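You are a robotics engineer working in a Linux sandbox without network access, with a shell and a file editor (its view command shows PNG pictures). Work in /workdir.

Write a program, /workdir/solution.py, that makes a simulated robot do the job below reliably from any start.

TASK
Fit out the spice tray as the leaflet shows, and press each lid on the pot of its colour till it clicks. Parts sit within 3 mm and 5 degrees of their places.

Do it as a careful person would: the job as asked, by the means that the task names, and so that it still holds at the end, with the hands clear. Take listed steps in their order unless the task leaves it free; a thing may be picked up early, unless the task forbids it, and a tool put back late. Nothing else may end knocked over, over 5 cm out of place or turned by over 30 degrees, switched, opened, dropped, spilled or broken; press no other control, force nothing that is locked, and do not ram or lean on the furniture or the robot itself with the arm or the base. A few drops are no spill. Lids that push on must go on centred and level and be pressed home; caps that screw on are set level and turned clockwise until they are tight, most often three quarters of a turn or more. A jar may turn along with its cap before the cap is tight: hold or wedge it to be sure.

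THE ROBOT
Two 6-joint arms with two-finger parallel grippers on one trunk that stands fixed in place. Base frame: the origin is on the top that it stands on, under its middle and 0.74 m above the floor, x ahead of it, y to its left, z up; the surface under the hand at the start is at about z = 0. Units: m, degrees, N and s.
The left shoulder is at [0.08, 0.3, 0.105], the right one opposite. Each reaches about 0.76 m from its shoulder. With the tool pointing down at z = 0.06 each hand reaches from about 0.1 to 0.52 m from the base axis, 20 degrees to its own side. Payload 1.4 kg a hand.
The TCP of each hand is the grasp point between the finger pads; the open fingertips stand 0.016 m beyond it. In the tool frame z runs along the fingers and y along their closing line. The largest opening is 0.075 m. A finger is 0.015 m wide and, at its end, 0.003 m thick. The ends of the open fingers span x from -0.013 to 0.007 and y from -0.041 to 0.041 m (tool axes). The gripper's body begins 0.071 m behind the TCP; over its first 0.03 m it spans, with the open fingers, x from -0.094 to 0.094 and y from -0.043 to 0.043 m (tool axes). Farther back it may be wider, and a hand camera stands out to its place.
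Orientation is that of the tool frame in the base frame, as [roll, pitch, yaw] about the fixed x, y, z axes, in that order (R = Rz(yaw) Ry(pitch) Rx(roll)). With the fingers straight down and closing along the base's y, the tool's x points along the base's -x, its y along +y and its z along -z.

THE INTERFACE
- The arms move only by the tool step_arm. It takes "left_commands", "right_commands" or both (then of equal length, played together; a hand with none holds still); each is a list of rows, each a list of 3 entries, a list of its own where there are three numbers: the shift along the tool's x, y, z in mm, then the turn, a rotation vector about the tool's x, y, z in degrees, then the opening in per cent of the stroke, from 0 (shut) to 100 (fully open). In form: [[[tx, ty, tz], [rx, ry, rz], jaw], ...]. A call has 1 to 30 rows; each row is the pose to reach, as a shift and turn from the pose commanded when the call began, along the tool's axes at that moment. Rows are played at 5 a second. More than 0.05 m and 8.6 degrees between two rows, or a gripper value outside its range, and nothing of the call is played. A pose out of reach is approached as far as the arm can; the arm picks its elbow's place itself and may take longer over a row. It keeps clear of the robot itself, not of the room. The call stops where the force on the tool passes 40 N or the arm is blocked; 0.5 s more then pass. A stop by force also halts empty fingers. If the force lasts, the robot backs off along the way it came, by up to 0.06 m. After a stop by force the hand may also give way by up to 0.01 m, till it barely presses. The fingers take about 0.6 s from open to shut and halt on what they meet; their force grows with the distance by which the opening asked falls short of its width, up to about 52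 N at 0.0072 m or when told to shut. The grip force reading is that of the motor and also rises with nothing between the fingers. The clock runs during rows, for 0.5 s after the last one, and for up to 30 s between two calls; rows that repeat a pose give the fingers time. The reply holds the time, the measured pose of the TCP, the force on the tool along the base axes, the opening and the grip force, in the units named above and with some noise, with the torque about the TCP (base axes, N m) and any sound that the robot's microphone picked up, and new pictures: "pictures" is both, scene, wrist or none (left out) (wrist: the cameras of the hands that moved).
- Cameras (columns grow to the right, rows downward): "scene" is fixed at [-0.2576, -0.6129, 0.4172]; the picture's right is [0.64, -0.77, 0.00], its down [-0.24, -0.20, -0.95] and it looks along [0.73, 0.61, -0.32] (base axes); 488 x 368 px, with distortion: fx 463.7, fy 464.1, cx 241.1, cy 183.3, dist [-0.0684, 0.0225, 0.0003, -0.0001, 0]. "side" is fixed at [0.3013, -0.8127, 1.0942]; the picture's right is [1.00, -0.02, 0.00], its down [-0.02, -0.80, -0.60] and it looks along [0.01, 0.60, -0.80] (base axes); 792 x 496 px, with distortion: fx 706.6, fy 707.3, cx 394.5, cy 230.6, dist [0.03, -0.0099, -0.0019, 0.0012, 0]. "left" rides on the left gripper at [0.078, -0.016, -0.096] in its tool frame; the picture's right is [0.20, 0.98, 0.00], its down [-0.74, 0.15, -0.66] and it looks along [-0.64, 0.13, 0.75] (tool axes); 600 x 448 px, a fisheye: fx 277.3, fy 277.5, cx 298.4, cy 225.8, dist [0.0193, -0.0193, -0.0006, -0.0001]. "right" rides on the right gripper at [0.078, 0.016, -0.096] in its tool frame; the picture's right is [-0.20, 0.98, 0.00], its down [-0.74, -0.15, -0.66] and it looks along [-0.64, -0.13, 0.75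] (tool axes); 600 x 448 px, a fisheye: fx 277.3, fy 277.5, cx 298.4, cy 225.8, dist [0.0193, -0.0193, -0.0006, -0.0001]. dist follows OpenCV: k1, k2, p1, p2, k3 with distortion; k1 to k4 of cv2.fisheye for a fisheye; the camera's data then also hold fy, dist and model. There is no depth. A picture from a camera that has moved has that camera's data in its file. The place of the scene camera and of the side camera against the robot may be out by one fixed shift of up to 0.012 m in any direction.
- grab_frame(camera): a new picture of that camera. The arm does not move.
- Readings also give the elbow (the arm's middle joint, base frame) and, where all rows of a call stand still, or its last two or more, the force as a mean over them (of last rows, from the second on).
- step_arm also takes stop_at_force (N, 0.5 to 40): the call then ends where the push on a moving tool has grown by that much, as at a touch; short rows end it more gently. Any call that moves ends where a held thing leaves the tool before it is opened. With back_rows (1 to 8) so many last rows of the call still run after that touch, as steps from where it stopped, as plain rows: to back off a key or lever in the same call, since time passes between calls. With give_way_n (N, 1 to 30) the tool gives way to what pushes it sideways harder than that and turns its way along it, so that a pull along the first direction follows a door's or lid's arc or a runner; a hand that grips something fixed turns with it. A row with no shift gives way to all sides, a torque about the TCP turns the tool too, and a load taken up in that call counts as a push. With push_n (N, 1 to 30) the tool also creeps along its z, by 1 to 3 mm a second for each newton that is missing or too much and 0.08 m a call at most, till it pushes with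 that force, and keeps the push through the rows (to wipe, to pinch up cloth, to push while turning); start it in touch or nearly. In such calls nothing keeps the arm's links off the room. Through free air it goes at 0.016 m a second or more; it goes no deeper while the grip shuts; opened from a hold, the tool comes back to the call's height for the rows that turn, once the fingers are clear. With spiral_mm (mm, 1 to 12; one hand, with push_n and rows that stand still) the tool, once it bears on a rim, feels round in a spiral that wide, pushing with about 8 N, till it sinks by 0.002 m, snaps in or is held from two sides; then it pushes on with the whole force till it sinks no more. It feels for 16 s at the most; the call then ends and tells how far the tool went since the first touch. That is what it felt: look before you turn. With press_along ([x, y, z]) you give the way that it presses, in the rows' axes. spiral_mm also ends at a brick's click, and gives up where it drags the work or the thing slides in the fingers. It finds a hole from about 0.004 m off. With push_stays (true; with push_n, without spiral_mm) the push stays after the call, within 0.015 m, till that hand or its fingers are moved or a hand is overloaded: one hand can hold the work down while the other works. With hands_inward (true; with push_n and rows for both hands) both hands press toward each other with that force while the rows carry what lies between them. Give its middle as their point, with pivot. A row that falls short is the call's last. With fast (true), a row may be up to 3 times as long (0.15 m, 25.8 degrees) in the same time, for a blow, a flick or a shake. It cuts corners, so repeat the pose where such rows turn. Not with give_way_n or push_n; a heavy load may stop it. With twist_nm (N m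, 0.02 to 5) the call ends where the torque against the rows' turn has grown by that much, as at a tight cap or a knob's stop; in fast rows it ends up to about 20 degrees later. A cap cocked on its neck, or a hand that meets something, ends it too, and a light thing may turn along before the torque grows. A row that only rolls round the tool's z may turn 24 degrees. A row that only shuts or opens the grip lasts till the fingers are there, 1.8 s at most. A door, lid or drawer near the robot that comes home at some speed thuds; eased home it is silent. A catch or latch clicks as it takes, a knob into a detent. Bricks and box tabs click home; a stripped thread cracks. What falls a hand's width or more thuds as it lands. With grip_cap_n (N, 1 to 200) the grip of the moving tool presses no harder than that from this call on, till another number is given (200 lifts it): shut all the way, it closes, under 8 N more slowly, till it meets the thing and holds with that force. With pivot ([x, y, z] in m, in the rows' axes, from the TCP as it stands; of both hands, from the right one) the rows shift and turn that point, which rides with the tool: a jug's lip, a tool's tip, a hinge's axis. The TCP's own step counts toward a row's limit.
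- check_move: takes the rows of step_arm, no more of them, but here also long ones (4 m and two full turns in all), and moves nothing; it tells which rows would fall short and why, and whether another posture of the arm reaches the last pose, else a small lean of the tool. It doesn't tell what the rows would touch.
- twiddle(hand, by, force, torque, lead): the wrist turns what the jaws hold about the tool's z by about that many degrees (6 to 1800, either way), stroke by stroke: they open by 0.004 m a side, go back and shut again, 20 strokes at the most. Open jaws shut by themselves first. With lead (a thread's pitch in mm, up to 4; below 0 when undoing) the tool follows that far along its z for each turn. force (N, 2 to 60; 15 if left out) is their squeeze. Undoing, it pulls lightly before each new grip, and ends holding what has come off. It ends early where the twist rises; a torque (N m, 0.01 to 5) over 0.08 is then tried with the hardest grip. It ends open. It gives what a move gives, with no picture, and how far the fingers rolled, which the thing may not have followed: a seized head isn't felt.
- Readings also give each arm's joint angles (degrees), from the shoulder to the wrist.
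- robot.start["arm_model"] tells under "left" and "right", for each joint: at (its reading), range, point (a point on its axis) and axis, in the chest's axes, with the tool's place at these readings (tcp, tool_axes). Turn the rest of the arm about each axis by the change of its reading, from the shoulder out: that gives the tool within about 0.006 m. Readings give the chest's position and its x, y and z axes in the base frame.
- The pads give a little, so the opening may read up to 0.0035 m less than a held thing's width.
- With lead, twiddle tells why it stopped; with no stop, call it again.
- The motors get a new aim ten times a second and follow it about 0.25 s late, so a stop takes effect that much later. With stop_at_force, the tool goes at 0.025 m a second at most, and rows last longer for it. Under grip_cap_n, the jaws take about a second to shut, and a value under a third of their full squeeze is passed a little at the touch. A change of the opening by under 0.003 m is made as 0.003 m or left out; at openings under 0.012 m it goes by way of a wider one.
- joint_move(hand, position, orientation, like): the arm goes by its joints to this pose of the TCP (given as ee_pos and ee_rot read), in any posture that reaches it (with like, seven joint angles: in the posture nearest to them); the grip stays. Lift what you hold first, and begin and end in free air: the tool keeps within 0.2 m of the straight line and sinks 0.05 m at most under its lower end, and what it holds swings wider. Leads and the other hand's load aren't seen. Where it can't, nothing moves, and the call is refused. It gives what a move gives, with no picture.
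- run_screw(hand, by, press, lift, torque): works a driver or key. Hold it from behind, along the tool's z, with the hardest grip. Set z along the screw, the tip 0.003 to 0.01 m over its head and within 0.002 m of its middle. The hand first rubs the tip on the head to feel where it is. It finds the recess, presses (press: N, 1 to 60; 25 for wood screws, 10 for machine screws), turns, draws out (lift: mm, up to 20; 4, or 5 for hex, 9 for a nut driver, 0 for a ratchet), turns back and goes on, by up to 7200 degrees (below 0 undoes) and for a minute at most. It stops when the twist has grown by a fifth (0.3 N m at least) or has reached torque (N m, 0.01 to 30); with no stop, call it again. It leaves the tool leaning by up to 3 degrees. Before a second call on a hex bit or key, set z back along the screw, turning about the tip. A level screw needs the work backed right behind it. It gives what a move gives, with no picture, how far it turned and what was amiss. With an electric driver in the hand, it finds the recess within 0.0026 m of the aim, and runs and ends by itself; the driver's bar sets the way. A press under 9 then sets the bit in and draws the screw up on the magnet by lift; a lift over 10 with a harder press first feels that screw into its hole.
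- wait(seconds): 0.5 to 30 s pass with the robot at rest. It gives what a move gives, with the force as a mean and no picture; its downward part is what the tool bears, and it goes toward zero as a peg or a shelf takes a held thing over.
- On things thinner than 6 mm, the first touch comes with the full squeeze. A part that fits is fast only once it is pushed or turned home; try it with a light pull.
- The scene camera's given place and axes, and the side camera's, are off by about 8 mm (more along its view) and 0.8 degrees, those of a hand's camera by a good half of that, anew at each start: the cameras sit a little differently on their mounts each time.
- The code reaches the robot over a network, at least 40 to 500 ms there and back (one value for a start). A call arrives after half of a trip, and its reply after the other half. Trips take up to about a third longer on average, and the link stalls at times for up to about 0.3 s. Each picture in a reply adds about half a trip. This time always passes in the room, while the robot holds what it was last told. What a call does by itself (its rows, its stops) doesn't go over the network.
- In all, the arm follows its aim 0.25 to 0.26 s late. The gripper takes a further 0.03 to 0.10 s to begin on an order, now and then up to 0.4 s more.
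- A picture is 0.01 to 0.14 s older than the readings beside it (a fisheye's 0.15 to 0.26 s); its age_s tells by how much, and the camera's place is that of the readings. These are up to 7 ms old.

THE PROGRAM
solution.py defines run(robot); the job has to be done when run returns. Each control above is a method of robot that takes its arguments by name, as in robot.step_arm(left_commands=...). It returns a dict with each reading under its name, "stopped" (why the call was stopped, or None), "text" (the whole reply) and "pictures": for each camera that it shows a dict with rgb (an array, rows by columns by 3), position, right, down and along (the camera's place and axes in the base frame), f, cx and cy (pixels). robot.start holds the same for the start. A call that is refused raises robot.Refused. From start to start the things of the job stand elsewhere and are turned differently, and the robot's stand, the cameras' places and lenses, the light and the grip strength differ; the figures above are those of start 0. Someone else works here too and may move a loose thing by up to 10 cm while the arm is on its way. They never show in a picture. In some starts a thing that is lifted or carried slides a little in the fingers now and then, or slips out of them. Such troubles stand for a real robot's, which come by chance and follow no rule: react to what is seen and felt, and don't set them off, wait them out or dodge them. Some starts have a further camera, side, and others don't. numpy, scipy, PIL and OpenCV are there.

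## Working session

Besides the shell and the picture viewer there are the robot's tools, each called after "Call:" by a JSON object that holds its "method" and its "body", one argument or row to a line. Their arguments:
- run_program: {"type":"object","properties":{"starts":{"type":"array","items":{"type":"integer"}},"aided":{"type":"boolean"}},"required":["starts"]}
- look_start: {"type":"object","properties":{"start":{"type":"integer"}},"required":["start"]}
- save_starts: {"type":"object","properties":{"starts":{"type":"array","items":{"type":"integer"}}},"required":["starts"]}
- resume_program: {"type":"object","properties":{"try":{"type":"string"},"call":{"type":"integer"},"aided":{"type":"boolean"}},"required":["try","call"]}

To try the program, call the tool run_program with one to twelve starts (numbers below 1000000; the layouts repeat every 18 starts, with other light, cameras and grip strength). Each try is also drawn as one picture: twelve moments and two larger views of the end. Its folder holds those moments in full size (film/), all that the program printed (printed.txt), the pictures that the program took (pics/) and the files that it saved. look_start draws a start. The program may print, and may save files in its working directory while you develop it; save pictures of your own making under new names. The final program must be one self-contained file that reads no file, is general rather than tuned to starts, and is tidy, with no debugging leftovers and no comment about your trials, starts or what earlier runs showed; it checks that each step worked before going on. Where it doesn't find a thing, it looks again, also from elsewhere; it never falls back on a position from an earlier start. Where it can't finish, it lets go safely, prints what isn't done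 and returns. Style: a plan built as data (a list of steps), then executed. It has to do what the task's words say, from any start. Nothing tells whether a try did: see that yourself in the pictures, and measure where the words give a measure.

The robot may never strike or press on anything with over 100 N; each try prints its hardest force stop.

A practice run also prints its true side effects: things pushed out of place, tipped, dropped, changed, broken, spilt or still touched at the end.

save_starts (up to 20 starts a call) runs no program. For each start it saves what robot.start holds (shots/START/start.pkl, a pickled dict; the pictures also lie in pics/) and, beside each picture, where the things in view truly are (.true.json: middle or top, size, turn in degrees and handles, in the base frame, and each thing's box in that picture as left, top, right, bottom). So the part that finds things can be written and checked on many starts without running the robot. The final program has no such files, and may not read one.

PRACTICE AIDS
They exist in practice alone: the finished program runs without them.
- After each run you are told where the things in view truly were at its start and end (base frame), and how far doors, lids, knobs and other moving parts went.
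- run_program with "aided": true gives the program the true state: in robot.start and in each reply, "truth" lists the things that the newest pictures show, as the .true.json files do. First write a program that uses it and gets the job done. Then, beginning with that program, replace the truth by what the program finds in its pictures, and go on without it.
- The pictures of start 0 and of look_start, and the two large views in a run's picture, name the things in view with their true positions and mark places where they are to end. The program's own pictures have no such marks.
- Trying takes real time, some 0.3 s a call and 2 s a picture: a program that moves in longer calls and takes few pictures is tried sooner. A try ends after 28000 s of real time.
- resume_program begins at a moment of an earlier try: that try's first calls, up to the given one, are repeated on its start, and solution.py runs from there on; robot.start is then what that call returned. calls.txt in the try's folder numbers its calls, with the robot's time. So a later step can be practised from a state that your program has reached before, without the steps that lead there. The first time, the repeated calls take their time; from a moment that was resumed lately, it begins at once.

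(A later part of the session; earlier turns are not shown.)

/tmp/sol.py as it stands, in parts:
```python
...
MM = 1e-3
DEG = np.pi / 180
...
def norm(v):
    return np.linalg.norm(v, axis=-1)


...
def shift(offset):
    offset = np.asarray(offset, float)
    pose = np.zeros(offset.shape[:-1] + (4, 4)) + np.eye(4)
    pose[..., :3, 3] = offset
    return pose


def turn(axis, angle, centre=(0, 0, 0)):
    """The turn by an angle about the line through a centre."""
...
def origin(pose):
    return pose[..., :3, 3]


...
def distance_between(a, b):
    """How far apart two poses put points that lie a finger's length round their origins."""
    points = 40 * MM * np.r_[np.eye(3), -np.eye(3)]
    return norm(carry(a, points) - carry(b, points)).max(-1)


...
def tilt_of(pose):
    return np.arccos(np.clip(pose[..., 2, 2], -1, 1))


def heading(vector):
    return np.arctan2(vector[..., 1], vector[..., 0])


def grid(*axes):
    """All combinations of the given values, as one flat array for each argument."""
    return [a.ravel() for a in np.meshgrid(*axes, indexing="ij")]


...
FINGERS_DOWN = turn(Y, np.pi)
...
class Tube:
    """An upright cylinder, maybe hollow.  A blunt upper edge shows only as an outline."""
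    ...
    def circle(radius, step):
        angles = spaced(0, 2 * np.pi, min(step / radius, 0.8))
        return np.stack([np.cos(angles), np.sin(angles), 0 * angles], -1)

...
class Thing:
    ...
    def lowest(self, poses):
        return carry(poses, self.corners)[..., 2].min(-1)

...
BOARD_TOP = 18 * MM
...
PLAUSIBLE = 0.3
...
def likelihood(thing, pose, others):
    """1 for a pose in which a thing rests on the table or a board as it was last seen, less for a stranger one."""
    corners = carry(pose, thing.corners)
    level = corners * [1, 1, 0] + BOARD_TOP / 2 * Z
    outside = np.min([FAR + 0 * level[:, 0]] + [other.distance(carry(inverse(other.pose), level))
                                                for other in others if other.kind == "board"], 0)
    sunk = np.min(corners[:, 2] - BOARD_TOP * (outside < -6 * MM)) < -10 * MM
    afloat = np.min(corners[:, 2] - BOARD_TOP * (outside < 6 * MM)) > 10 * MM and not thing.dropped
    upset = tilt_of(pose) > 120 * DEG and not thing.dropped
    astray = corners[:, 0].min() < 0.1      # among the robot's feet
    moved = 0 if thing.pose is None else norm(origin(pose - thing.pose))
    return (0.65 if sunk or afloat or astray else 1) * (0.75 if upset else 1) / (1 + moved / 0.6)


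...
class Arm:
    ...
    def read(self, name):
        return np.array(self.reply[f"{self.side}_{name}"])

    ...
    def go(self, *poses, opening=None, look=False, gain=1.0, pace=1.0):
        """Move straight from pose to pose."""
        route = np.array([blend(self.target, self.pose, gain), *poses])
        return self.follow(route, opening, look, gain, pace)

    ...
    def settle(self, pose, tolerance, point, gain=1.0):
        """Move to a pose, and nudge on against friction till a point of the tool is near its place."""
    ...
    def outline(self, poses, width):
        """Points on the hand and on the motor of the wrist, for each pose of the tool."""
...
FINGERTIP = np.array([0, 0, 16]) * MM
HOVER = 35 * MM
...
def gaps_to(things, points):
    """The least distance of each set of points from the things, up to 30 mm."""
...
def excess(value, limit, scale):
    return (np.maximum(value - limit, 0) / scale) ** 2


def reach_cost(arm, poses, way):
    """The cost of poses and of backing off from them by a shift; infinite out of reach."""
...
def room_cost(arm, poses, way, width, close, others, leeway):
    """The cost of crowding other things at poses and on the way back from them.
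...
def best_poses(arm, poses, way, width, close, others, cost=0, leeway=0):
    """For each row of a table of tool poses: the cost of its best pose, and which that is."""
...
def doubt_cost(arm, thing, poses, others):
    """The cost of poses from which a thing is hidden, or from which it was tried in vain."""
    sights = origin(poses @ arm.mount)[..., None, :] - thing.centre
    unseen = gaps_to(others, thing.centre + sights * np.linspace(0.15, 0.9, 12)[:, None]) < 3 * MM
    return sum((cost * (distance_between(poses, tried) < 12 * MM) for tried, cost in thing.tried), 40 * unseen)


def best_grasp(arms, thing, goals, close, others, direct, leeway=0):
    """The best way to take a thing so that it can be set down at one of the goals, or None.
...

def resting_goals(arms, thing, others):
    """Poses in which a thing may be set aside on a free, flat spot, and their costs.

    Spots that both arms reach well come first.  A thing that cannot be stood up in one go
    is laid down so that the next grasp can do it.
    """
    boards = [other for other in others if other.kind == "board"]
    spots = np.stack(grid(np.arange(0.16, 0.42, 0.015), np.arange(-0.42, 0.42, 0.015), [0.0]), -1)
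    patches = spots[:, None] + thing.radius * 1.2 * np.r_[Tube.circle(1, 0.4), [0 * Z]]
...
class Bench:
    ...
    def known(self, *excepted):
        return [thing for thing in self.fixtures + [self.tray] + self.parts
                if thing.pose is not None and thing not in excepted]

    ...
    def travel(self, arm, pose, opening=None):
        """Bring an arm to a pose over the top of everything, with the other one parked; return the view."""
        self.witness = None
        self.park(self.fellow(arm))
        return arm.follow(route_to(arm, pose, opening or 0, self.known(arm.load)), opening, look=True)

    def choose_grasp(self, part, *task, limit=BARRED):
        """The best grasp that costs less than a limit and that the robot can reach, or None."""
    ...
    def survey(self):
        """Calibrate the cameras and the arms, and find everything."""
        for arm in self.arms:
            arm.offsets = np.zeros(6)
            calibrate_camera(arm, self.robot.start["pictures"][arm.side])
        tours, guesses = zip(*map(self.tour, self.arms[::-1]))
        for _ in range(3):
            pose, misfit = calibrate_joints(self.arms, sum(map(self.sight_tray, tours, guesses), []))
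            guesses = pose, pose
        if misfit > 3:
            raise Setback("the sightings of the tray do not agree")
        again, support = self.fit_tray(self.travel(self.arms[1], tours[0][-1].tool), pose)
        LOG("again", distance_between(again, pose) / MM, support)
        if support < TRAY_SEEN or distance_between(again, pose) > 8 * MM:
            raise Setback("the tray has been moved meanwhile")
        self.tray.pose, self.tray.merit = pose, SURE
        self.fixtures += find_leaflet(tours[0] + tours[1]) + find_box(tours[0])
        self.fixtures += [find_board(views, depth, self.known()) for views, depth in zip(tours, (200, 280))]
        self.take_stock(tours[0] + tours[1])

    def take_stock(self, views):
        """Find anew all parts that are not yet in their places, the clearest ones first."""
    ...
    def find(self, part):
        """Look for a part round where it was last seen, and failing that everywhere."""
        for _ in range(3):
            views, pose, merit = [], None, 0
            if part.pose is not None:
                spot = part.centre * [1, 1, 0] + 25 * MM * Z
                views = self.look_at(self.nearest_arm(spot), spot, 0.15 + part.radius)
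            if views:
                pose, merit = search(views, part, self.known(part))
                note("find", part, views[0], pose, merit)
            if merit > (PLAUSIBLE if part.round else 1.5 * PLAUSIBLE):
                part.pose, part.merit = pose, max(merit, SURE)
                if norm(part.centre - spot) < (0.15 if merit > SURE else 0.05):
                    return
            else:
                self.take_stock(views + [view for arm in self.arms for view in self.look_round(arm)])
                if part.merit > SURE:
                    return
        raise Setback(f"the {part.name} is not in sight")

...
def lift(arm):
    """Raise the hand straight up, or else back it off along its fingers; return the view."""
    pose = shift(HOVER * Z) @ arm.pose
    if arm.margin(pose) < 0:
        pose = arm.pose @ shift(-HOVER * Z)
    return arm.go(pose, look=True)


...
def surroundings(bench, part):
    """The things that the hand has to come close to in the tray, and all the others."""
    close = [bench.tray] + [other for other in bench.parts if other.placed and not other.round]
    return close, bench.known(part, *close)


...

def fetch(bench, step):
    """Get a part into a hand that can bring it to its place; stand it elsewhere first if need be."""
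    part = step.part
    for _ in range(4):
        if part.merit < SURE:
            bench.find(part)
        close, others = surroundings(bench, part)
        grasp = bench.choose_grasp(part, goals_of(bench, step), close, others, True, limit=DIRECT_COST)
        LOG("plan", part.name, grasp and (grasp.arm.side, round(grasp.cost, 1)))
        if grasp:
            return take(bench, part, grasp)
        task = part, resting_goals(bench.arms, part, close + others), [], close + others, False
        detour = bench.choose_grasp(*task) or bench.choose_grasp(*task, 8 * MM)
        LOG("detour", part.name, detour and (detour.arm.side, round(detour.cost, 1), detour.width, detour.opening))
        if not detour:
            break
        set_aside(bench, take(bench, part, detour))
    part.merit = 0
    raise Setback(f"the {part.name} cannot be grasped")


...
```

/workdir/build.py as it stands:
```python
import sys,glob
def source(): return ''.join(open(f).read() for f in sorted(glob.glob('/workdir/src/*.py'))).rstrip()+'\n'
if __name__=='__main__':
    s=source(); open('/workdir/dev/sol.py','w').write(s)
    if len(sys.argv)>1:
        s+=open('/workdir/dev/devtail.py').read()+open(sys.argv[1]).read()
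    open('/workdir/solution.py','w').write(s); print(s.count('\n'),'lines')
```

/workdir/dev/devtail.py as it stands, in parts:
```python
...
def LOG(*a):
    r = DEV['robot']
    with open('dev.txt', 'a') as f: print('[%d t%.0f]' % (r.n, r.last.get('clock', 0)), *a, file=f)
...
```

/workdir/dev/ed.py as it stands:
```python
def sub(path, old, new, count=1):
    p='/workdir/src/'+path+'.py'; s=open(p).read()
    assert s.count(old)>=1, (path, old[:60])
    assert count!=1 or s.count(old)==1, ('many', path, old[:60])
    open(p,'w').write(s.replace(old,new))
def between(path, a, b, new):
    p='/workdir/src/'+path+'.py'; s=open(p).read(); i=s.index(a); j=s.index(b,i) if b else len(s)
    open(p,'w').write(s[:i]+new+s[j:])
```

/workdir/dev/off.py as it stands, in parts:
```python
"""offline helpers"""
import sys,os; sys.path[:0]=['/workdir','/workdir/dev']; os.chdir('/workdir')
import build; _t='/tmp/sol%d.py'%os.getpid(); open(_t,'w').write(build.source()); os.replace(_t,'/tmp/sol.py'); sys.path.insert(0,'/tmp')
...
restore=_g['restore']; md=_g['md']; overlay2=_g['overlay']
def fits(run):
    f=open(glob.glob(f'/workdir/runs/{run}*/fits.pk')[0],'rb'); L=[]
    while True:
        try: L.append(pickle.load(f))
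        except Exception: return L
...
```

View /workdir/pics/m.png

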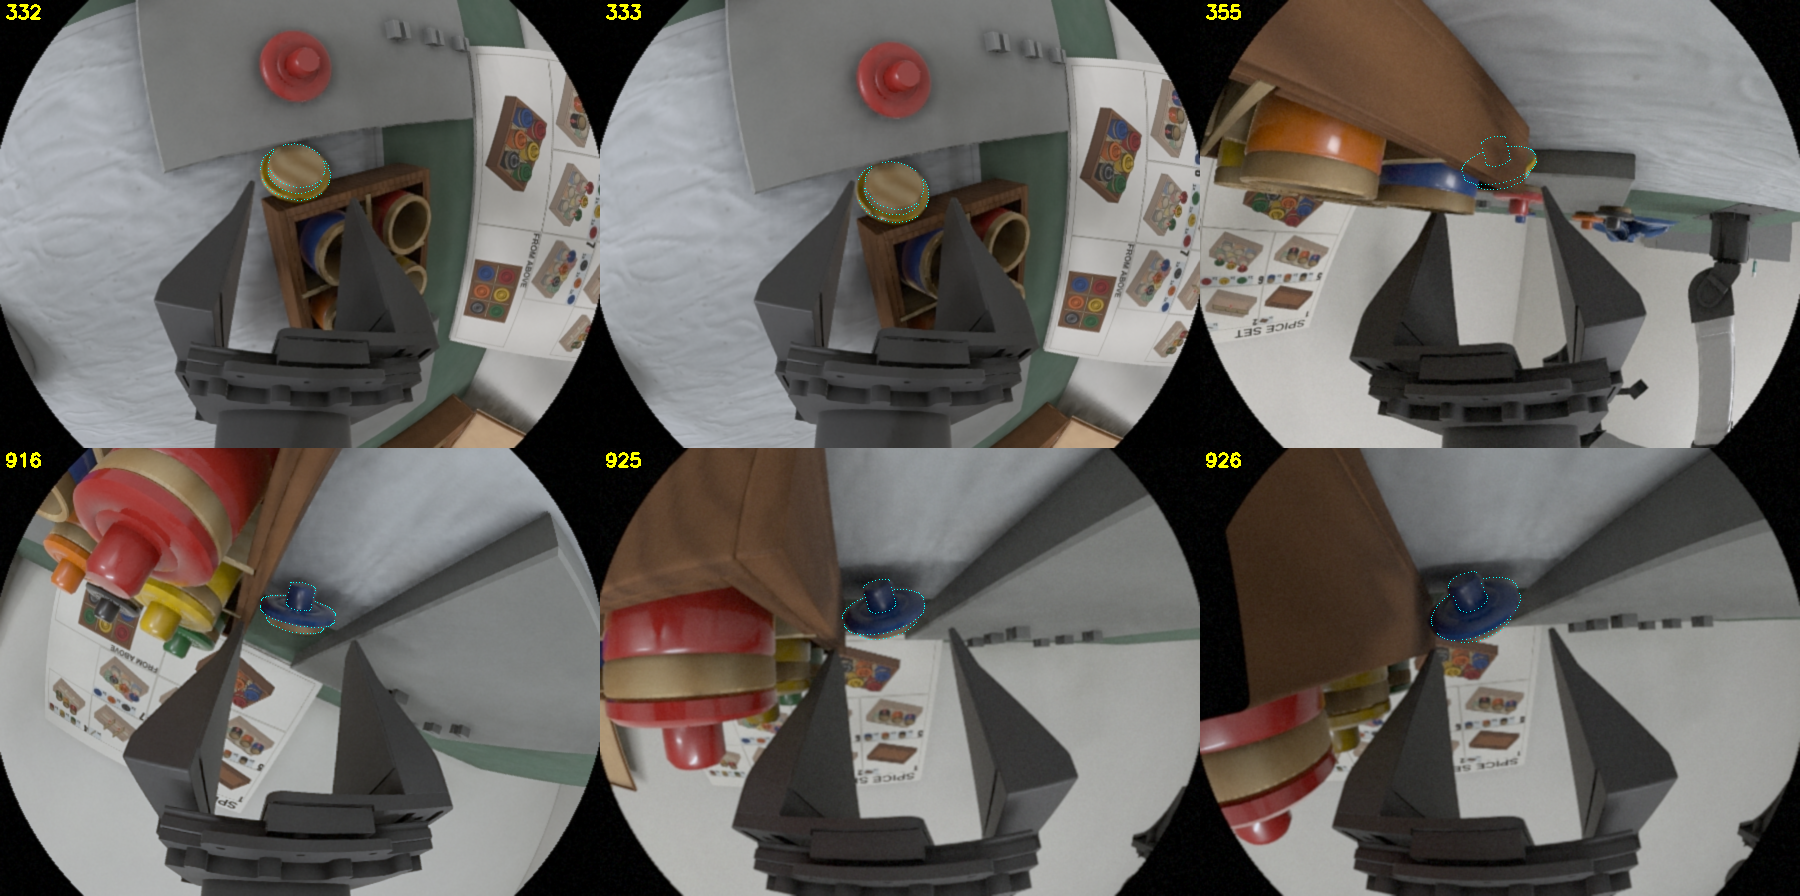

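```bash
cd /workdir; cat > /tmp/e.py <<'E'
import sys; sys.path.insert(0,'/workdir/dev')
from ed import *
sub('g_planning','''    return sum((cost * (distance_between(poses, tried) < 12 * MM) for tried, cost in thing.tried), 40 * unseen)
''','''    repeats = sum(cost * (distance_between(poses, tried) < 12 * MM) for tried, cost in thing.tried)
    return np.where(unseen, np.inf, repeats)
''')
sub('g_planning','''def resting_goals(''','''def best_shove(arm, thing, others):
    """The cost, the tool's first pose and the shift with which shut fingers push a thing into the open."""
    spokes = Tube.circle(1, 0.26)
    ways = (thing.radius + 35 * MM) * spokes
    rings = thing.centre + thing.radius * 0.8 * spokes + np.linspace(0.2, 1, 5)[:, None, None, None] * ways[:, None]
    rooms = gaps_to(others, rings)
    tips = thing.centre * [1, 1, 0] + (thing.lowest(thing.pose) + 9 * MM) * Z - (thing.radius + 7 * MM) * spokes
    leans = (turn(Z, np.arange(12) * 30 * DEG)[:, None] @ turn(Y, np.array([-20, 0, 20]) * DEG)).reshape(-1, 4, 4)
    poses = shift(tips)[:, None] @ leans @ FINGERS_DOWN @ shift(-FINGERTIP)
    costs = (excess(-rooms, -10 * MM, 5 * MM).sum(0)[:, None]
             + room_cost(arm, poses, ways[:, None] + 0 * origin(poses), 0, [], others, 0)
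             + reach_cost(arm, poses, ways[:, None]))
    costs, choice = best_poses(arm, poses, HOVER * Z, 0, [thing], others, costs)
    best = costs.argmin()
    return costs[best], poses[best, choice[best]], ways[best]


def resting_goals(''')
sub('d_search','''    afloat = np.min(corners[:, 2] - BOARD_TOP * (outside < 6 * MM)) > 10 * MM and not thing.dropped
''','''    borne = thing.dropped and any(norm(other.centre - origin(pose)) < other.radius + thing.radius
                                  for other in others if other.kind == "tray")
    afloat = np.min(corners[:, 2] - BOARD_TOP * (outside < 6 * MM)) > 10 * MM and not borne
''')
sub('i_skills','''def fetch(bench, step):''','''def shove(bench, part):
    """Push a part that is hemmed in out into the open; tell whether there was a way to."""
    cost, pose, way, arm = min(((*best_shove(arm, part, bench.known(part)), arm) for arm in bench.arms),
                               key=lambda plan: plan[0])
    LOG("shove", arm.side, cost, origin(pose) / MM, way / MM)
    if cost < np.inf:
        bench.travel(arm, shift(HOVER * Z) @ pose, 0)
        arm.settle(pose, 2 * MM, FINGERTIP)
        part.pose, part.merit = shift(way / 2) @ part.pose, 0
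        arm.go(shift(way) @ pose, pace=0.15)
        lift(arm)
    return cost < np.inf


def fetch(bench, step):''')
sub('i_skills','''        detour = bench.choose_grasp(*task) or bench.choose_grasp(*task, 8 * MM)
''','''        detour = bench.choose_grasp(*task)
        if not detour and part.round and part.tried and shove(bench, part):
            continue
        detour = detour or bench.choose_grasp(*task, 8 * MM)
''')
sub('h_bench','''                    return
            else:
                self.take_stock(''','''                    return
            elif merit > PLAUSIBLE / 2 and norm(origin(pose) - spot) > 0.04 and not attempt:
                part.pose = pose
            else:
                self.take_stock(''')
sub('h_bench','''everywhere."""
        for _ in range(3):''','''everywhere."""
        for attempt in range(3):''')
E
python /tmp/e.py; cat > /tmp/a.py <<'E'
import sys; sys.path.insert(0,"/workdir/dev")
from off import *
import time
for run,k,call in (('036_start90',13,364),('036_start102',17,634)):
    bench,plan=restore(run,'s%d'%k); lid=plan[0].part
    lid.pose=[f for f in fits(run) if f[0]==call][0][7]; lid.dropped=True
    print(lid.centre)
    for arm in bench.arms:
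        t=time.time(); c,p,w=best_shove(arm,lid,bench.known(lid))
        print(run,arm.side,c,origin(p@shift(FINGERTIP))/MM,w/MM,p[:3,0],p[:3,2],time.time()-t)
E
python /tmp/a.py; cat dev/t_plan.py | head -40
```

```text
[0.32 0.06 0.02]
036_start90 left inf [288.14  59.48  11.98] [57.21  7.53  0.  ] [-0.94  0.   -0.34] [ 0.34  0.   -0.94] 0.7667121887207031
036_start90 right 24.671794460616194 [288.14  59.48  11.98] [57.21  7.53  0.  ] [ 0.81 -0.47  0.34] [ 0.3  -0.17 -0.94] 0.5680081844329834
[0.3  0.05 0.02]
036_start102 left 9.356193277496793 [328.08  44.35  11.23] [-57.21   7.53   0.  ] [-0.81 -0.47  0.34] [-0.3  -0.17 -0.94] 0.6961214542388916
036_start102 right 8.225399118974185 [269.19  44.35  11.23] [57.21  7.53  0.  ] [ 0.81 -0.47  0.34] [ 0.3  -0.17 -0.94] 0.806220531463623
from off import *
import time
PLACES={'green':(56,28),'yellow':(0,28),'red':(-56,28),'black':(56,-28),'orange':(0,-28),'blue':(-56,-28)}
for s in map(int,sys.argv[1].split(',')):
    st=load(s); arms=[Arm(Fake(st),h) for h in ('left','right')]; T=[t for t in map(make,truth(s)) if t]
    tray=[t for t in T if t.kind=='tray'][0]; rack=[t for t in T if t.kind=='long divider'][0].centre*[1,1,0]
    if np.cos(heading(tray.pose[:3,0])+45*DEG)<0: tray.pose=tray.pose@turn(Z,np.pi)
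    B=[make_board(280),make_board(200)]; B[0].pose=shift(rack+[-.078,0,0]); B[1].pose=shift(rack+[-.083,-.492,0])
    leaf=make_leaflet(); leaf.pose=shift(rack+[.092,-.23,0])@turn(Z,90*DEG)@turn(X,30*DEG)
    for t in T:
        if t.t['tilt']>5:
            b=B[t.kind=='pot']; d=t.centre-b.centre; e=np.abs(d[:2])-b.corners.max(0)[:2]; out=np.eye(3)[e.argmax()]*np.sign(d[e.argmax()])
            if t.t['tilt']>80: out=rotate(turn(Z,(t.t['yaw']+90)*DEG),X)
            t.pose=shift(t.centre)@turn(np.cross(Z,out),t.t['tilt']*DEG)@shift(-t.middle)
    fix=B+[leaf,make_post([0,0,0],600)]+[make_post(a.chain.base,140) for a in arms]
    order=[t for t in T if t.kind=='long divider']+[t for t in T if t.kind=='short divider']+[t for k in ('pot','lid') for c in COLOURS for t in T if t.kind==k and t.colour==c]
    o=[];t0=time.time()
    for i,t in enumerate(order):
        g=tray.pose@(shift([0,0,.008]) if i==0 else shift([.056*i-.084,0,.008])@turn(Z,np.pi/2) if i<3 else shift(np.r_[PLACES[t.colour],8+37*(t.kind=='lid')]*MM))
        for k in range(3):
            close=[tray]+[x for x in T if x.placed and 'div' in x.kind]; oth=[x for x in T if x is not t and x not in close]+fix
            G=g@spins(t,36); r=best_grasp(arms,t,(G,np.zeros(len(G))),close,oth,True)
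            if r and r.cost<12: o.append('%s:%s%.0f/%.0f'%(t.name[0]+t.name.split()[1][0],r.arm.side[0],np.degrees(np.arctan2(-r.hold[0,2],-r.hold[2,2])),r.cost)); break
            R=resting_goals(arms,t,close+oth); r2=best_grasp(arms,t,R,[],close+oth,False)
            if not r2: o.append(t.name+' STUCK'+(' %.0f'%r.cost if r else '')); break
            c,p=best_puts(r2.arm,t,r2.hold[None],r2.width,R,[],close+oth); p=p[0]; tl=tilt_of(p)/DEG
            o.append('[%s t%d%s %s w%d phi%.0f ->(%.2f,%.2f) %.0f c%.0f]'%(t.name,tilt_of(t.pose)/DEG+.5,' d%.0f'%r.cost if r else '',r2.arm.side[0],r2.width/MM,np.degrees(np.arctan2(-r2.hold[0,2],-r2.hold[2,2])),*origin(p)[:2],tl,r2.cost))
            t.pose=p if tl>80 else shift([*origin(p)[:2],round(t.lowest(p),3)])
        t.pose=g; t.placed=True
    print(s,'%.0fs'%(time.time()-t0),*o)
```

```bash
cd /workdir; cat > /tmp/e.py <<'E'
import sys; sys.path.insert(0,'/workdir/dev')
from ed import *
s=open('/workdir/src/g_planning.py').read()
a=s.index('def best_shove'); b=s.index('def resting_goals')
s=s[:a]+'''def best_shove(arm, thing, others):
    """The cost, the tool's first pose and the shift with which shut fingers push a thing into the open."""
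    spokes, length = Tube.circle(1, 0.13), thing.radius + 45 * MM
    rings = thing.centre + 0.8 * thing.radius * spokes
    crowding = sum(excess(-gaps_to(others, rings + share * length * spokes[:, None]), -10 * MM, 5 * MM)
                   for share in np.linspace(0.2, 1, 5))
    freest = np.argsort(crowding)[:12]
    tips, ways = thing.centre - (thing.radius + 7 * MM) * spokes[freest] - 3 * MM * Z, length * spokes[freest]
    yaw, pitch, roll = grid(range(0, 360, 30), (-20, 0, 20), (-15, 0, 15))
    poses = (shift(tips)[:, None] @ turn(Z, yaw * DEG) @ turn(Y, pitch * DEG) @ turn(X, roll * DEG)
             @ FINGERS_DOWN @ shift(-FINGERTIP))
    costs = crowding[freest, None] + room_cost(arm, poses, ways[:, None], 0, [], others, 0)
    costs, choice = best_poses(arm, poses, HOVER * Z, 0, [thing], others,
                               costs + reach_cost(arm, poses, ways[:, None]))
    best = costs.argmin()
    return costs[best], poses[best, choice[best]], ways[best]


'''+s[b:]
open('/workdir/src/g_planning.py','w').write(s)
E
python /tmp/e.py; python /tmp/a.py; cd dev; timeout 500 python t_plan.py 0,1,2,3,4,5,6,7,8,9,10,11,12,13,14,15,16,17 | grep -o '^[0-9]* [0-9]*s\|\[[^]]*\]\|[a-z]* [a-z]* STUCK' | tr '\n' ' ' | cut -c1-3500
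```

```text
[0.32 0.06 0.02]
036_start90 left inf [347.23  65.3   15.36] [-67.56  -4.43   0.  ] [-0.94 -0.   -0.34] [ 0.33 -0.26 -0.91] 0.9750711917877197
036_start90 right inf [347.23  65.3   15.36] [-67.56  -4.43   0.  ] [-0.94 -0.   -0.34] [ 0.33 -0.26 -0.91] 0.9228484630584717
[0.3  0.05 0.02]
036_start102 left 5.3555686775893045 [327.77  42.43  12.4 ] [-66.4   13.21   0.  ] [-0.94 -0.   -0.34] [ 0.33 -0.26 -0.91] 1.0776300430297852
036_start102 right 6.160899880636121 [269.5   42.43  12.4 ] [66.4  13.21  0.  ] [-0.94 -0.   -0.34] [ 0.33 -0.26 -0.91] 1.2574074268341064
0 3s 1 2s 2 3s [yellow pot t90 r w44 phi-70 ->(0.16,-0.00) 12 c17] 3 2s 4 2s 5 3s [blue pot t90 d22 r w44 phi70 ->(0.21,-0.11) 24 c10] 6 2s 7 2s 8 3s 9 3s 10 4s [orange lid t54 d39 l w44 phi60 ->(0.27,0.12) 30 c16] 11 2s 12 3s 13 4s [green pot t90 r w44 phi-80 ->(0.16,-0.01) 24 c9] [yellow pot t90 r w44 phi-60 ->(0.16,-0.00) 12 c16] [blue pot t90 r w44 phi-100 ->(0.16,-0.02) 90 c27] 14 4s [yellow pot t90 r w44 phi-70 ->(0.16,-0.00) 12 c17] [black pot t90 r w44 phi-70 ->(0.16,-0.00) 12 c6] [orange lid t52 d16 l w14 phi30 ->(0.16,-0.00) 15 c13] 15 4s [green pot t90 r w44 phi100 ->(0.22,-0.04) 90 c31] [green pot t90 d16 r w44 phi50 ->(0.20,-0.06) 12 c5] 16 3s 17 2s yellow pot STUCK 
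```

```bash
cd /workdir; cat > /tmp/a.py <<'E'
import sys; sys.path.insert(0,"/workdir/dev")
from off import *
run,k,call='036_start90',13,364
bench,plan=restore(run,'s%d'%k); lid=plan[0].part
lid.pose=[f for f in fits(run) if f[0]==call][0][7]; lid.dropped=True
print(lid.centre/MM, bench.tray.centre/MM,[ (b.centre/MM, heading(b.pose[:3,0])/DEG) for b in bench.fixtures if b.kind=='board'])
for th in (bench.tray,[b for b in bench.fixtures if b.kind=='board'][1]):
    print(th.kind,[round(float(gaps_to([th],np.array([[[x,y,17]]])*MM)[0]/MM),1) for x in (347,) for y in range(50,90,4)])
for run in ('032_start89','030_start71'):
    bench,plan=restore(run,'s7'); part=plan[0].part
    close,others=surroundings(bench,part)
    for lee in (0,8*MM):
        g=best_grasp(bench.arms,part,resting_goals(bench.arms,part,close+others),[],close+others,False,lee)
        print(run,part.name,lee,g and (g.arm.side,g.cost,g.width,tilt_of(g.pose@g.hold@FINGERS_DOWN)/DEG))
    print([best_shove(a,part,bench.known(part))[::2] for a in bench.arms])
E
python /tmp/a.py; grep -h 'detour yellow pot' runs/032_start89/dev.txt runs/030_start71/dev.txt
```

```text
[317.59  63.36  18.36] [359.7  -42.91  17.9 ] [(array([ 395.36, -289.33,    9.  ]), np.float64(5.334561087255949)), (array([374.86, 205.55,   8.41]), np.float64(-0.43895750125235894))]
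tray [2.0, 6.0, 10.0, 14.0, 17.0, 17.0, 17.0, 17.0, 17.0, 17.0]
board [17.0, 17.0, 17.0, 17.0, 17.0, 14.8, 10.8, 6.8, 2.8, -0.6]
032_start89 yellow pot 0 None
032_start89 yellow pot 0.008 ('right', np.float64(31.156639978349205), 0.044, np.float64(35.738967345097365))
[(np.float64(inf), array([0.08, 0.  , 0.  ])), (np.float64(0.8576999122445512), array([ 0.07, -0.01,  0.  ]))]
030_start71 yellow pot 0 None
030_start71 yellow pot 0.008 ('right', np.float64(32.833065369180126), 0.044, np.float64(24.78712433528474))
[(np.float64(inf), array([0.08, 0.  , 0.  ])), (np.float64(0.8931015399359267), array([0.07, 0.02, 0.  ]))]
[171 t0] detour yellow pot ('right', np.float64(31.2), 0.044, 0.052)
[187 t0] detour yellow pot ('left', np.float64(8.1), 0.044, 0.06)
[136 t316] detour yellow pot ('right', np.float64(32.8), 0.044, 0.052)
[152 t358] detour yellow pot ('left', np.float64(8.1), 0.044, 0.06)
[159 t375] detour yellow pot ('right', np.float64(7.9), 0.044, 0.06)
```

```bash
cd /workdir; cat > /tmp/a.py <<'E'
import sys; sys.path.insert(0,"/workdir/dev")
from off import *
run,k,call='036_start90',13,364
bench,plan=restore(run,'s%d'%k); thing=plan[0].part
thing.pose=[f for f in fits(run) if f[0]==call][0][7]; others=bench.known(thing)
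for arm in bench.arms:
    spokes, length = Tube.circle(1, 0.13), thing.radius + 45 * MM
    rings = thing.centre + 0.8 * thing.radius * spokes
    crowding = sum(excess(-gaps_to(others, rings + share * length * spokes[:, None]), -10 * MM, 5 * MM) for share in np.linspace(0.2, 1, 5))
    freest = np.argsort(crowding)[:12]
    tips, ways = thing.centre - (thing.radius + 7 * MM) * spokes[freest] - 3 * MM * Z, length * spokes[freest]
    yaw, pitch, roll = grid(range(0, 360, 30), (-20, 0, 20), (-15, 0, 15))
    poses = (shift(tips)[:, None] @ turn(Z, yaw * DEG) @ turn(Y, pitch * DEG) @ turn(X, roll * DEG) @ FINGERS_DOWN @ shift(-FINGERTIP))
    a=room_cost(arm, poses, ways[:, None], 0, [], others, 0); b=reach_cost(arm, poses, ways[:, None]); c=room_cost(arm,poses,HOVER*Z,0,[thing],others,0)
    print(ways[:,:2].T/MM, crowding[freest]); print(np.isfinite(a).sum(1),np.isfinite(b).sum(1),np.isfinite(c).sum(1),np.isfinite(a+b).sum(1),np.isfinite(a+c).sum(1))
    p=poses[0,0*9+4+9*3]; pts=arm.outline(p,0)
    print([(o.name,round(float(gaps_to([o],pts[None])[0]/MM),1)) for o in others if gaps_to([o],pts[None])[0]<.012])
E
python /tmp/a.py
```

```text
[[-67.56 -66.4  -64.11 -64.11 -60.72 -56.29 -50.9  -44.64 -37.61 -29.94 -21.76 -13.21]
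 [ -4.43 -13.21 -21.76  21.76  29.94  37.61  44.64  50.9   56.29  60.72  64.11  66.4 ]] [13.67 14.5  16.53 16.74 16.76 16.77 16.77 16.77 16.78 16.79 16.8  16.81]
[3 0 0 2 0 0 0 0 0 0 0 0] [60 59 58 59 59 58 57 57 60 60 59 57] [0 0 0 0 0 0 0 0 0 0 0 0] [0 0 0 1 0 0 0 0 0 0 0 0] [0 0 0 0 0 0 0 0 0 0 0 0]
[('board', 9.5), ('tray', 10.2), ('red lid', -2.6)]
[[-67.56 -66.4  -64.11 -64.11 -60.72 -56.29 -50.9  -44.64 -37.61 -29.94 -21.76 -13.21]
 [ -4.43 -13.21 -21.76  21.76  29.94  37.61  44.64  50.9   56.29  60.72  64.11  66.4 ]] [13.67 14.5  16.53 16.74 16.76 16.77 16.77 16.77 16.78 16.79 16.8  16.81]
[3 0 0 2 0 0 0 0 0 0 0 0] [35 35 35 40 42 41 40 40 38 38 38 36] [0 0 0 0 0 0 0 0 0 0 0 0] [2 0 0 1 0 0 0 0 0 0 0 0] [0 0 0 0 0 0 0 0 0 0 0 0]
[('board', 9.5), ('tray', 10.2), ('red lid', -2.6)]
```

```bash
cd /workdir; sed -i 's/(thing.radius + 7 \* MM) \* spokes\[freest\]/(thing.radius + 12 * MM) * spokes[freest]/; s/thing.radius + 45 \* MM/thing.radius + 50 * MM/' src/g_planning.py; sed -i 's/thing.radius + 7 \* MM/thing.radius + 12 * MM/; s/thing.radius + 45 \* MM/thing.radius + 50 * MM/' /tmp/a.py; python /tmp/a.py
```

```text
[[-72.55 -71.31 -68.85 -65.21 -68.85 -65.21 -54.66 -60.45 -47.94 -40.39 -32.16 -23.37]
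 [ -4.76 -14.18 -23.37 -32.16  23.37  32.16  47.94  40.39  54.66  60.45  65.21  68.85]] [12.01 13.07 14.52 16.28 16.74 16.75 16.76 16.76 16.76 16.76 16.77 16.78]
[1 0 0 0 0 0 0 0 0 0 0 0] [60 58 58 58 57 57 57 57 57 58 58 56] [0 0 0 0 0 0 0 0 0 0 0 0] [0 0 0 0 0 0 0 0 0 0 0 0] [0 0 0 0 0 0 0 0 0 0 0 0]
[('board', 9.2), ('tray', 10.5), ('red lid', -3.8)]
[[-72.55 -71.31 -68.85 -65.21 -68.85 -65.21 -54.66 -60.45 -47.94 -40.39 -32.16 -23.37]
 [ -4.76 -14.18 -23.37 -32.16  23.37  32.16  47.94  40.39  54.66  60.45  65.21  68.85]] [12.01 13.07 14.52 16.28 16.74 16.75 16.76 16.76 16.76 16.76 16.77 16.78]
[1 0 0 0 0 0 0 0 0 0 0 0] [35 34 35 35 38 41 40 41 40 38 38 38] [0 0 0 0 0 0 0 0 0 0 0 0] [0 0 0 0 0 0 0 0 0 0 0 0] [0 0 0 0 0 0 0 0 0 0 0 0]
[('board', 9.2), ('tray', 10.5), ('red lid', -3.8)]
```

```bash
cd /workdir; cat >> /tmp/a.py <<'E'
for j in (1,4,7):
    p=poses[0,j]; pts=arm.outline(p,0)
    print(yaw[j],pitch[j],roll[j],origin(p)/MM,[(o.name,round(float(gaps_to([o],pts[None])[0]/MM),1)) for o in others+[thing] if gaps_to([o],pts[None])[0]<.011], [ (o.centre/MM).round() for o in others if o.name=='red lid'])
E
python /tmp/a.py | tail -3
```

```text
0 -20 0 [346.75  65.63  30.39] [('tray', 10.0), ('red lid', 0.4), ('yellow lid', 2.8)] [array([359.,  88.,  31.])]
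0 0 0 [352.22  65.63  31.36] [('tray', 7.2), ('red lid', -1.3), ('yellow lid', 7.3)] [array([359.,  88.,  31.])]
0 20 0 [357.69  65.63  30.39] [('tray', 0.6), ('red lid', -0.7), ('yellow lid', 8.0)] [array([359.,  88.,  31.])]
```

```bash
cd /workdir; python build.py dev/x_full.py
```

```text
2236 lines
```

Call:
{"method": "run_program", "body": {
  "starts": [49,50,51,53,58,59,66,70,72,73,75,78]
}}

```text
start 49: the simulator could not run this start; take another

start 50: the simulator could not run this start; take another

start 51: the simulator could not run this start; take another

start 53: the program ran to its end; ended at 1408 s after 598 calls; force stops 0; side effects: none; picture: runs/040_start53/film.png
truly, at the start (base frame, m): spice tray middle [0.348, 0.06, 0.018], turned -90.0 degrees; long divider middle [0.446, 0.305, 0.032], turned -90.0 degrees; short divider middle [0.403, 0.305, 0.032], turned -90.0 degrees; short divider middle [0.489, 0.305, 0.032], turned -90.0 degrees; red spice pot middle [0.413, -0.176, 0.039], turned -171.0 degrees; yellow spice pot middle [0.55, -0.165, 0.022], turned -84.0 degrees; green spice pot middle [0.356, -0.077, 0.039], turned 104.0 degrees; blue spice pot middle [0.382, -0.253, 0.039], turned -113.0 degrees; orange spice pot middle [0.484, -0.003, 0.022], turned 3.0 degrees; black spice pot middle [0.27, -0.18, 0.028], turned -179.0 degrees; red pot lid middle [0.319, 0.189, 0.03], turned -173.0 degrees; yellow pot lid middle [0.216, 0.187, 0.021], turned 139.0 degrees; green pot lid middle [0.338, 0.305, 0.03], turned -90.0 degrees; blue pot lid middle [0.328, 0.436, 0.022], turned 74.0 degrees; orange pot lid middle [0.249, 0.403, 0.03], turned -12.0 degrees; black pot lid middle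 [0.241, 0.278, 0.03], turned -66.0 degrees
truly, at the end (base frame, m): spice tray middle [0.348, 0.06, 0.018], turned -90.0 degrees; long divider middle [0.348, 0.06, 0.022], turned 90.0 degrees; short divider middle [0.349, 0.032, 0.022], turned 180.0 degrees; short divider middle [0.348, 0.088, 0.022], turned -180.0 degrees; red spice pot middle [0.375, 0.116, 0.029], turned -127.0 degrees; yellow spice pot middle [0.375, 0.06, 0.029], turned -62.0 degrees; green spice pot middle [0.376, 0.003, 0.029], turned 115.0 degrees; blue spice pot middle [0.32, 0.115, 0.029], turned -73.0 degrees; orange spice pot middle [0.319, 0.062, 0.029], turned 102.0 degrees; black spice pot middle [0.32, 0.004, 0.029], turned 159.0 degrees; red pot lid middle [0.375, 0.116, 0.056], turned 170.0 degrees; yellow pot lid middle [0.375, 0.06, 0.056], turned -19.0 degrees; green pot lid middle [0.376, 0.003, 0.056], turned -143.0 degrees; blue pot lid middle [0.32, 0.115, 0.056], turned 53.0 degrees; orange pot lid middle [0.319, 0.062, 0.056], turned -84.0 degrees; black pot lid middle [0.32, 0.004, 0.056], turned -119.0 degrees
setback: the right arm was stopped: stopped in row 4 (right hand): the held thing left the tool; the commanded pose is now the measured one
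setback: the yellow lid lies otherwise than it seemed
setback: the blue lid is not where it was
all steps are done

start 58: the program ran to its end; ended at 1115 s after 477 calls; force stops 0; side effects: none; picture: runs/040_start58/film.png
truly, at the start (base frame, m): spice tray middle [0.343, -0.035, 0.018], turned -94.0 degrees; long divider middle [0.444, 0.21, 0.032], turned -88.0 degrees; short divider middle [0.401, 0.208, 0.032], turned -88.0 degrees; short divider middle [0.487, 0.212, 0.032], turned -88.0 degrees; red spice pot middle [0.235, -0.275, 0.021], turned -2.0 degrees; yellow spice pot middle [0.494, -0.403, 0.029], turned -156.0 degrees; green spice pot middle [0.36, -0.216, 0.039], turned -64.0 degrees; blue spice pot middle [0.404, -0.37, 0.039], turned -29.0 degrees; orange spice pot middle [0.454, -0.212, 0.039], turned 37.0 degrees; black spice pot middle [0.217, -0.173, 0.022], turned 88.0 degrees; red pot lid middle [0.356, 0.128, 0.03], turned 47.0 degrees; yellow pot lid middle [0.272, 0.109, 0.03], turned -124.0 degrees; green pot lid middle [0.336, 0.206, 0.03], turned -88.0 degrees; blue pot lid middle [0.333, 0.281, 0.03], turned -88.0 degrees; orange pot lid middle [0.428, 0.341, 0.021], turned -104.0 degrees; black pot lid middle [0.26, 0.202, 0.03], turned -88.0 degrees
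truly, at the end (base frame, m): spice tray middle [0.363, -0.04, 0.018], turned -98.0 degrees; long divider middle [0.363, -0.04, 0.022], turned -98.0 degrees; short divider middle [0.359, -0.068, 0.022], turned -9.0 degrees; short divider middle [0.368, -0.013, 0.022], turned -8.0 degrees; red spice pot middle [0.398, 0.012, 0.029], turned 60.0 degrees; yellow spice pot middle [0.391, -0.045, 0.029], turned -97.0 degrees; green spice pot middle [0.382, -0.099, 0.029], turned -45.0 degrees; blue spice pot middle [0.345, 0.019, 0.029], turned 16.0 degrees; orange spice pot middle [0.337, -0.038, 0.029], turned 50.0 degrees; black spice pot middle [0.329, -0.092, 0.029], turned 42.0 degrees; red pot lid middle [0.398, 0.012, 0.056], turned 38.0 degrees; yellow pot lid middle [0.391, -0.045, 0.056], turned -146.0 degrees; green pot lid middle [0.382, -0.099, 0.056], turned -119.0 degrees; blue pot lid middle [0.345, 0.019, 0.056], turned -119.0 degrees; orange pot lid middle [0.337, -0.038, 0.056], turned -170.0 degrees; black pot lid middle [0.329, -0.092, 0.056], turned -118.0 degrees
all steps are done

start 59: the program did not end by itself; ended at 65 s after 18 calls; force stops 0; side effects: none; picture: runs/040_start59/film.png
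truly, at the start (base frame, m): spice tray middle [0.315, 0.066, 0.018], turned -98.0 degrees; long divider middle [0.446, 0.305, 0.032], turned -90.0 degrees; short divider middle [0.403, 0.305, 0.032], turned -90.0 degrees; short divider middle [0.489, 0.305, 0.032], turned -90.0 degrees; red spice pot middle [0.336, -0.185, 0.039], turned 151.0 degrees; yellow spice pot middle [0.459, -0.137, 0.021], turned 74.0 degrees; green spice pot middle [0.3, -0.108, 0.039], turned 75.0 degrees; blue spice pot middle [0.319, -0.354, 0.022], turned 176.0 degrees; orange spice pot middle [0.424, -0.216, 0.039], turned 15.0 degrees; black spice pot middle [0.205, -0.144, 0.028], turned 91.0 degrees; red pot lid middle [0.467, 0.169, 0.019], turned 150.0 degrees; yellow pot lid middle [0.272, 0.216, 0.03], turned 88.0 degrees; green pot lid middle [0.338, 0.305, 0.03], turned -90.0 degrees; blue pot lid middle [0.362, 0.411, 0.03], turned 89.0 degrees; orange pot lid middle [0.272, 0.42, 0.03], turned 11.0 degrees; black pot lid middle [0.262, 0.305, 0.03], turned -90.0 degrees
truly, at the end (base frame, m): spice tray middle [0.315, 0.066, 0.018], turned -98.0 degrees; long divider middle [0.446, 0.305, 0.032], turned -90.0 degrees; short divider middle [0.403, 0.305, 0.032], turned -90.0 degrees; short divider middle [0.489, 0.305, 0.032], turned -90.0 degrees; red spice pot middle [0.336, -0.185, 0.039], turned 151.0 degrees; yellow spice pot middle [0.459, -0.137, 0.021], turned 74.0 degrees; green spice pot middle [0.3, -0.108, 0.039], turned 75.0 degrees; blue spice pot middle [0.319, -0.354, 0.022], turned 176.0 degrees; orange spice pot middle [0.424, -0.216, 0.039], turned 15.0 degrees; black spice pot middle [0.205, -0.144, 0.028], turned 91.0 degrees; red pot lid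 middle [0.467, 0.169, 0.019], turned 150.0 degrees; yellow pot lid middle [0.272, 0.216, 0.03], turned 88.0 degrees; green pot lid middle [0.338, 0.305, 0.03], turned -90.0 degrees; blue pot lid middle [0.362, 0.411, 0.03], turned 89.0 degrees; orange pot lid middle [0.272, 0.42, 0.03], turned 11.0 degrees; black pot lid middle [0.262, 0.305, 0.03], turned -90.0 degrees

start 66: the simulator could not run this start; take another

start 70: the simulator could not run this start; take another

start 72: the program ran to its end; ended at 1352 s after 498 calls; force stops 0; side effects: none; picture: runs/040_start72/film.png
truly, at the start (base frame, m): spice tray middle [0.348, -0.04, 0.018], turned -90.0 degrees; long divider middle [0.446, 0.205, 0.032], turned -90.0 degrees; short divider middle [0.403, 0.205, 0.032], turned -90.0 degrees; short divider middle [0.489, 0.205, 0.032], turned -90.0 degrees; red spice pot middle [0.332, -0.187, 0.039], turned 176.0 degrees; yellow spice pot middle [0.489, -0.358, 0.039], turned 177.0 degrees; green spice pot middle [0.235, -0.241, 0.021], turned 114.0 degrees; blue spice pot middle [0.347, -0.399, 0.039], turned 8.0 degrees; orange spice pot middle [0.3, -0.338, 0.039], turned 162.0 degrees; black spice pot middle [0.373, -0.248, 0.039], turned -83.0 degrees; red pot lid middle [0.348, 0.091, 0.03], turned 81.0 degrees; yellow pot lid middle [0.231, 0.095, 0.03], turned 169.0 degrees; green pot lid middle [0.465, 0.056, 0.012], turned -142.0 degrees; blue pot lid middle [0.369, 0.311, 0.03], turned -132.0 degrees; orange pot lid middle [0.27, 0.297, 0.03], turned -104.0 degrees; black pot lid middle [0.236, 0.217, 0.03], turned 63.0 degrees
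truly, at the end (base frame, m): spice tray middle [0.35, -0.04, 0.018], turned -90.0 degrees; long divider middle [0.35, -0.039, 0.022], turned -90.0 degrees; short divider middle [0.35, -0.068, 0.022], turned 0.0 degrees; short divider middle [0.35, -0.012, 0.022], turned 0.0 degrees; red spice pot middle [0.376, 0.016, 0.029], turned -158.0 degrees; yellow spice pot middle [0.379, -0.04, 0.029], turned -113.0 degrees; green spice pot middle [0.377, -0.096, 0.029], turned 132.0 degrees; blue spice pot middle [0.321, 0.015, 0.029], turned 169.0 degrees; orange spice pot middle [0.321, -0.042, 0.029], turned -56.0 degrees; black spice pot middle [0.322, -0.095, 0.029], turned -78.0 degrees; red pot lid middle [0.376, 0.016, 0.056], turned 78.0 degrees; yellow pot lid middle [0.379, -0.04, 0.056], turned 146.0 degrees; green pot lid middle [0.377, -0.096, 0.056], turned 166.0 degrees; blue pot lid middle [0.321, 0.015, 0.056], turned 177.0 degrees; orange pot lid middle [0.321, -0.042, 0.056], turned 158.0 degrees; black pot lid middle [0.322, -0.095, 0.056], turned 7.0 degrees
setback: the right arm was stopped: stopped in row 5 (right hand): the held thing left the tool; the commanded pose is now the measured one
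setback: the orange lid is not held as it has to be
all steps are done

start 73: the simulator could not run this start; take another

start 75: the program ran to its end; ended at 1109 s after 484 calls; force stops 0; side effects: none; picture: runs/040_start75/film.png
truly, at the start (base frame, m): spice tray middle [0.405, 0.084, 0.018], turned 7.0 degrees; long divider middle [0.446, 0.305, 0.032], turned -90.0 degrees; short divider middle [0.403, 0.305, 0.032], turned -90.0 degrees; short divider middle [0.489, 0.305, 0.032], turned -90.0 degrees; red spice pot middle [0.231, -0.154, 0.021], turned 117.0 degrees; yellow spice pot middle [0.493, -0.074, 0.028], turned -7.0 degrees; green spice pot middle [0.307, -0.16, 0.039], turned 81.0 degrees; blue spice pot middle [0.34, -0.272, 0.039], turned 177.0 degrees; orange spice pot middle [0.302, -0.038, 0.028], turned 104.0 degrees; black spice pot middle [0.23, -0.229, 0.021], turned -12.0 degrees; red pot lid middle [0.362, 0.229, 0.03], turned -94.0 degrees; yellow pot lid middle [0.251, 0.235, 0.03], turned 47.0 degrees; green pot lid middle [0.325, 0.303, 0.03], turned -76.0 degrees; blue pot lid middle [0.324, 0.394, 0.03], turned 6.0 degrees; orange pot lid middle [0.262, 0.381, 0.03], turned -90.0 degrees; black pot lid middle [0.262, 0.305, 0.03], turned -90.0 degrees
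truly, at the end (base frame, m): spice tray middle [0.405, 0.083, 0.018], turned 6.0 degrees; long divider middle [0.405, 0.084, 0.022], turned -174.0 degrees; short divider middle [0.433, 0.087, 0.022], turned -84.0 degrees; short divider middle [0.377, 0.08, 0.022], turned 96.0 degrees; red spice pot middle [0.346, 0.105, 0.029], turned 129.0 degrees; yellow spice pot middle [0.402, 0.112, 0.029], turned 28.0 degrees; green spice pot middle [0.457, 0.117, 0.029], turned 122.0 degrees; blue spice pot middle [0.351, 0.051, 0.029], turned -131.0 degrees; orange spice pot middle [0.406, 0.057, 0.029], turned 40.0 degrees; black spice pot middle [0.463, 0.062, 0.029], turned 179.0 degrees; red pot lid middle [0.346, 0.105, 0.056], turned -142.0 degrees; yellow pot lid middle [0.402, 0.112, 0.056], turned 49.0 degrees; green pot lid middle [0.457, 0.117, 0.056], turned -136.0 degrees; blue pot lid middle [0.351, 0.051, 0.056], turned -31.0 degrees; orange pot lid middle [0.406, 0.057, 0.056], turned -147.0 degrees; black pot lid middle [0.463, 0.062, 0.056], turned -141.0 degrees
setback: the black pot is not where it was
all steps are done

start 78: the program ran to its end; ended at 1269 s after 544 calls; force stops 0; side effects: none; picture: runs/040_start78/film.png
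truly, at the start (base frame, m): spice tray middle [0.295, -0.042, 0.018], turned 170.0 degrees; long divider middle [0.446, 0.205, 0.032], turned -90.0 degrees; short divider middle [0.403, 0.205, 0.032], turned -90.0 degrees; short divider middle [0.489, 0.205, 0.032], turned -90.0 degrees; red spice pot middle [0.443, -0.209, 0.039], turned 35.0 degrees; yellow spice pot middle [0.492, -0.287, 0.028], turned 104.0 degrees; green spice pot middle [0.228, -0.244, 0.021], turned 110.0 degrees; blue spice pot middle [0.403, -0.457, 0.022], turned 2.0 degrees; orange spice pot middle [0.327, -0.183, 0.039], turned 110.0 degrees; black spice pot middle [0.369, -0.28, 0.039], turned -171.0 degrees; red pot lid middle [0.334, 0.182, 0.03], turned -69.0 degrees; yellow pot lid middle [0.266, 0.088, 0.03], turned -90.0 degrees; green pot lid middle [0.471, 0.07, 0.02], turned 115.0 degrees; blue pot lid middle [0.357, 0.323, 0.03], turned 8.0 degrees; orange pot lid middle [0.261, 0.336, 0.022], turned -3.0 degrees; black pot lid middle [0.236, 0.226, 0.03], turned -72.0 degrees
truly, at the end (base frame, m): spice tray middle [0.295, -0.044, 0.018], turned 170.0 degrees; long divider middle [0.295, -0.044, 0.022], turned -10.0 degrees; short divider middle [0.322, -0.049, 0.022], turned -100.0 degrees; short divider middle [0.267, -0.039, 0.022], turned -100.0 degrees; red spice pot middle [0.245, -0.006, 0.029], turned -150.0 degrees; yellow spice pot middle [0.3, -0.015, 0.029], turned 128.0 degrees; green spice pot middle [0.354, -0.025, 0.029], turned 123.0 degrees; blue spice pot middle [0.236, -0.061, 0.029], turned 51.0 degrees; orange spice pot middle [0.289, -0.072, 0.029], turned -149.0 degrees; black spice pot middle [0.346, -0.081, 0.029], turned -116.0 degrees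; red pot lid middle [0.245, -0.006, 0.056], turned -105.0 degrees; yellow pot lid middle [0.3, -0.015, 0.056], turned -99.0 degrees; green pot lid middle [0.354, -0.025, 0.056], turned 169.0 degrees; blue pot lid middle [0.236, -0.061, 0.056], turned -58.0 degrees; orange pot lid middle [0.289, -0.072, 0.056], turned 122.0 degrees; black pot lid middle [0.346, -0.081, 0.056], turned -126.0 degrees
setback: the hand does not get to the blue pot
setback: the orange lid is not held as it has to be
setback: the black pot is not in the middle of its cell
all steps are done
```

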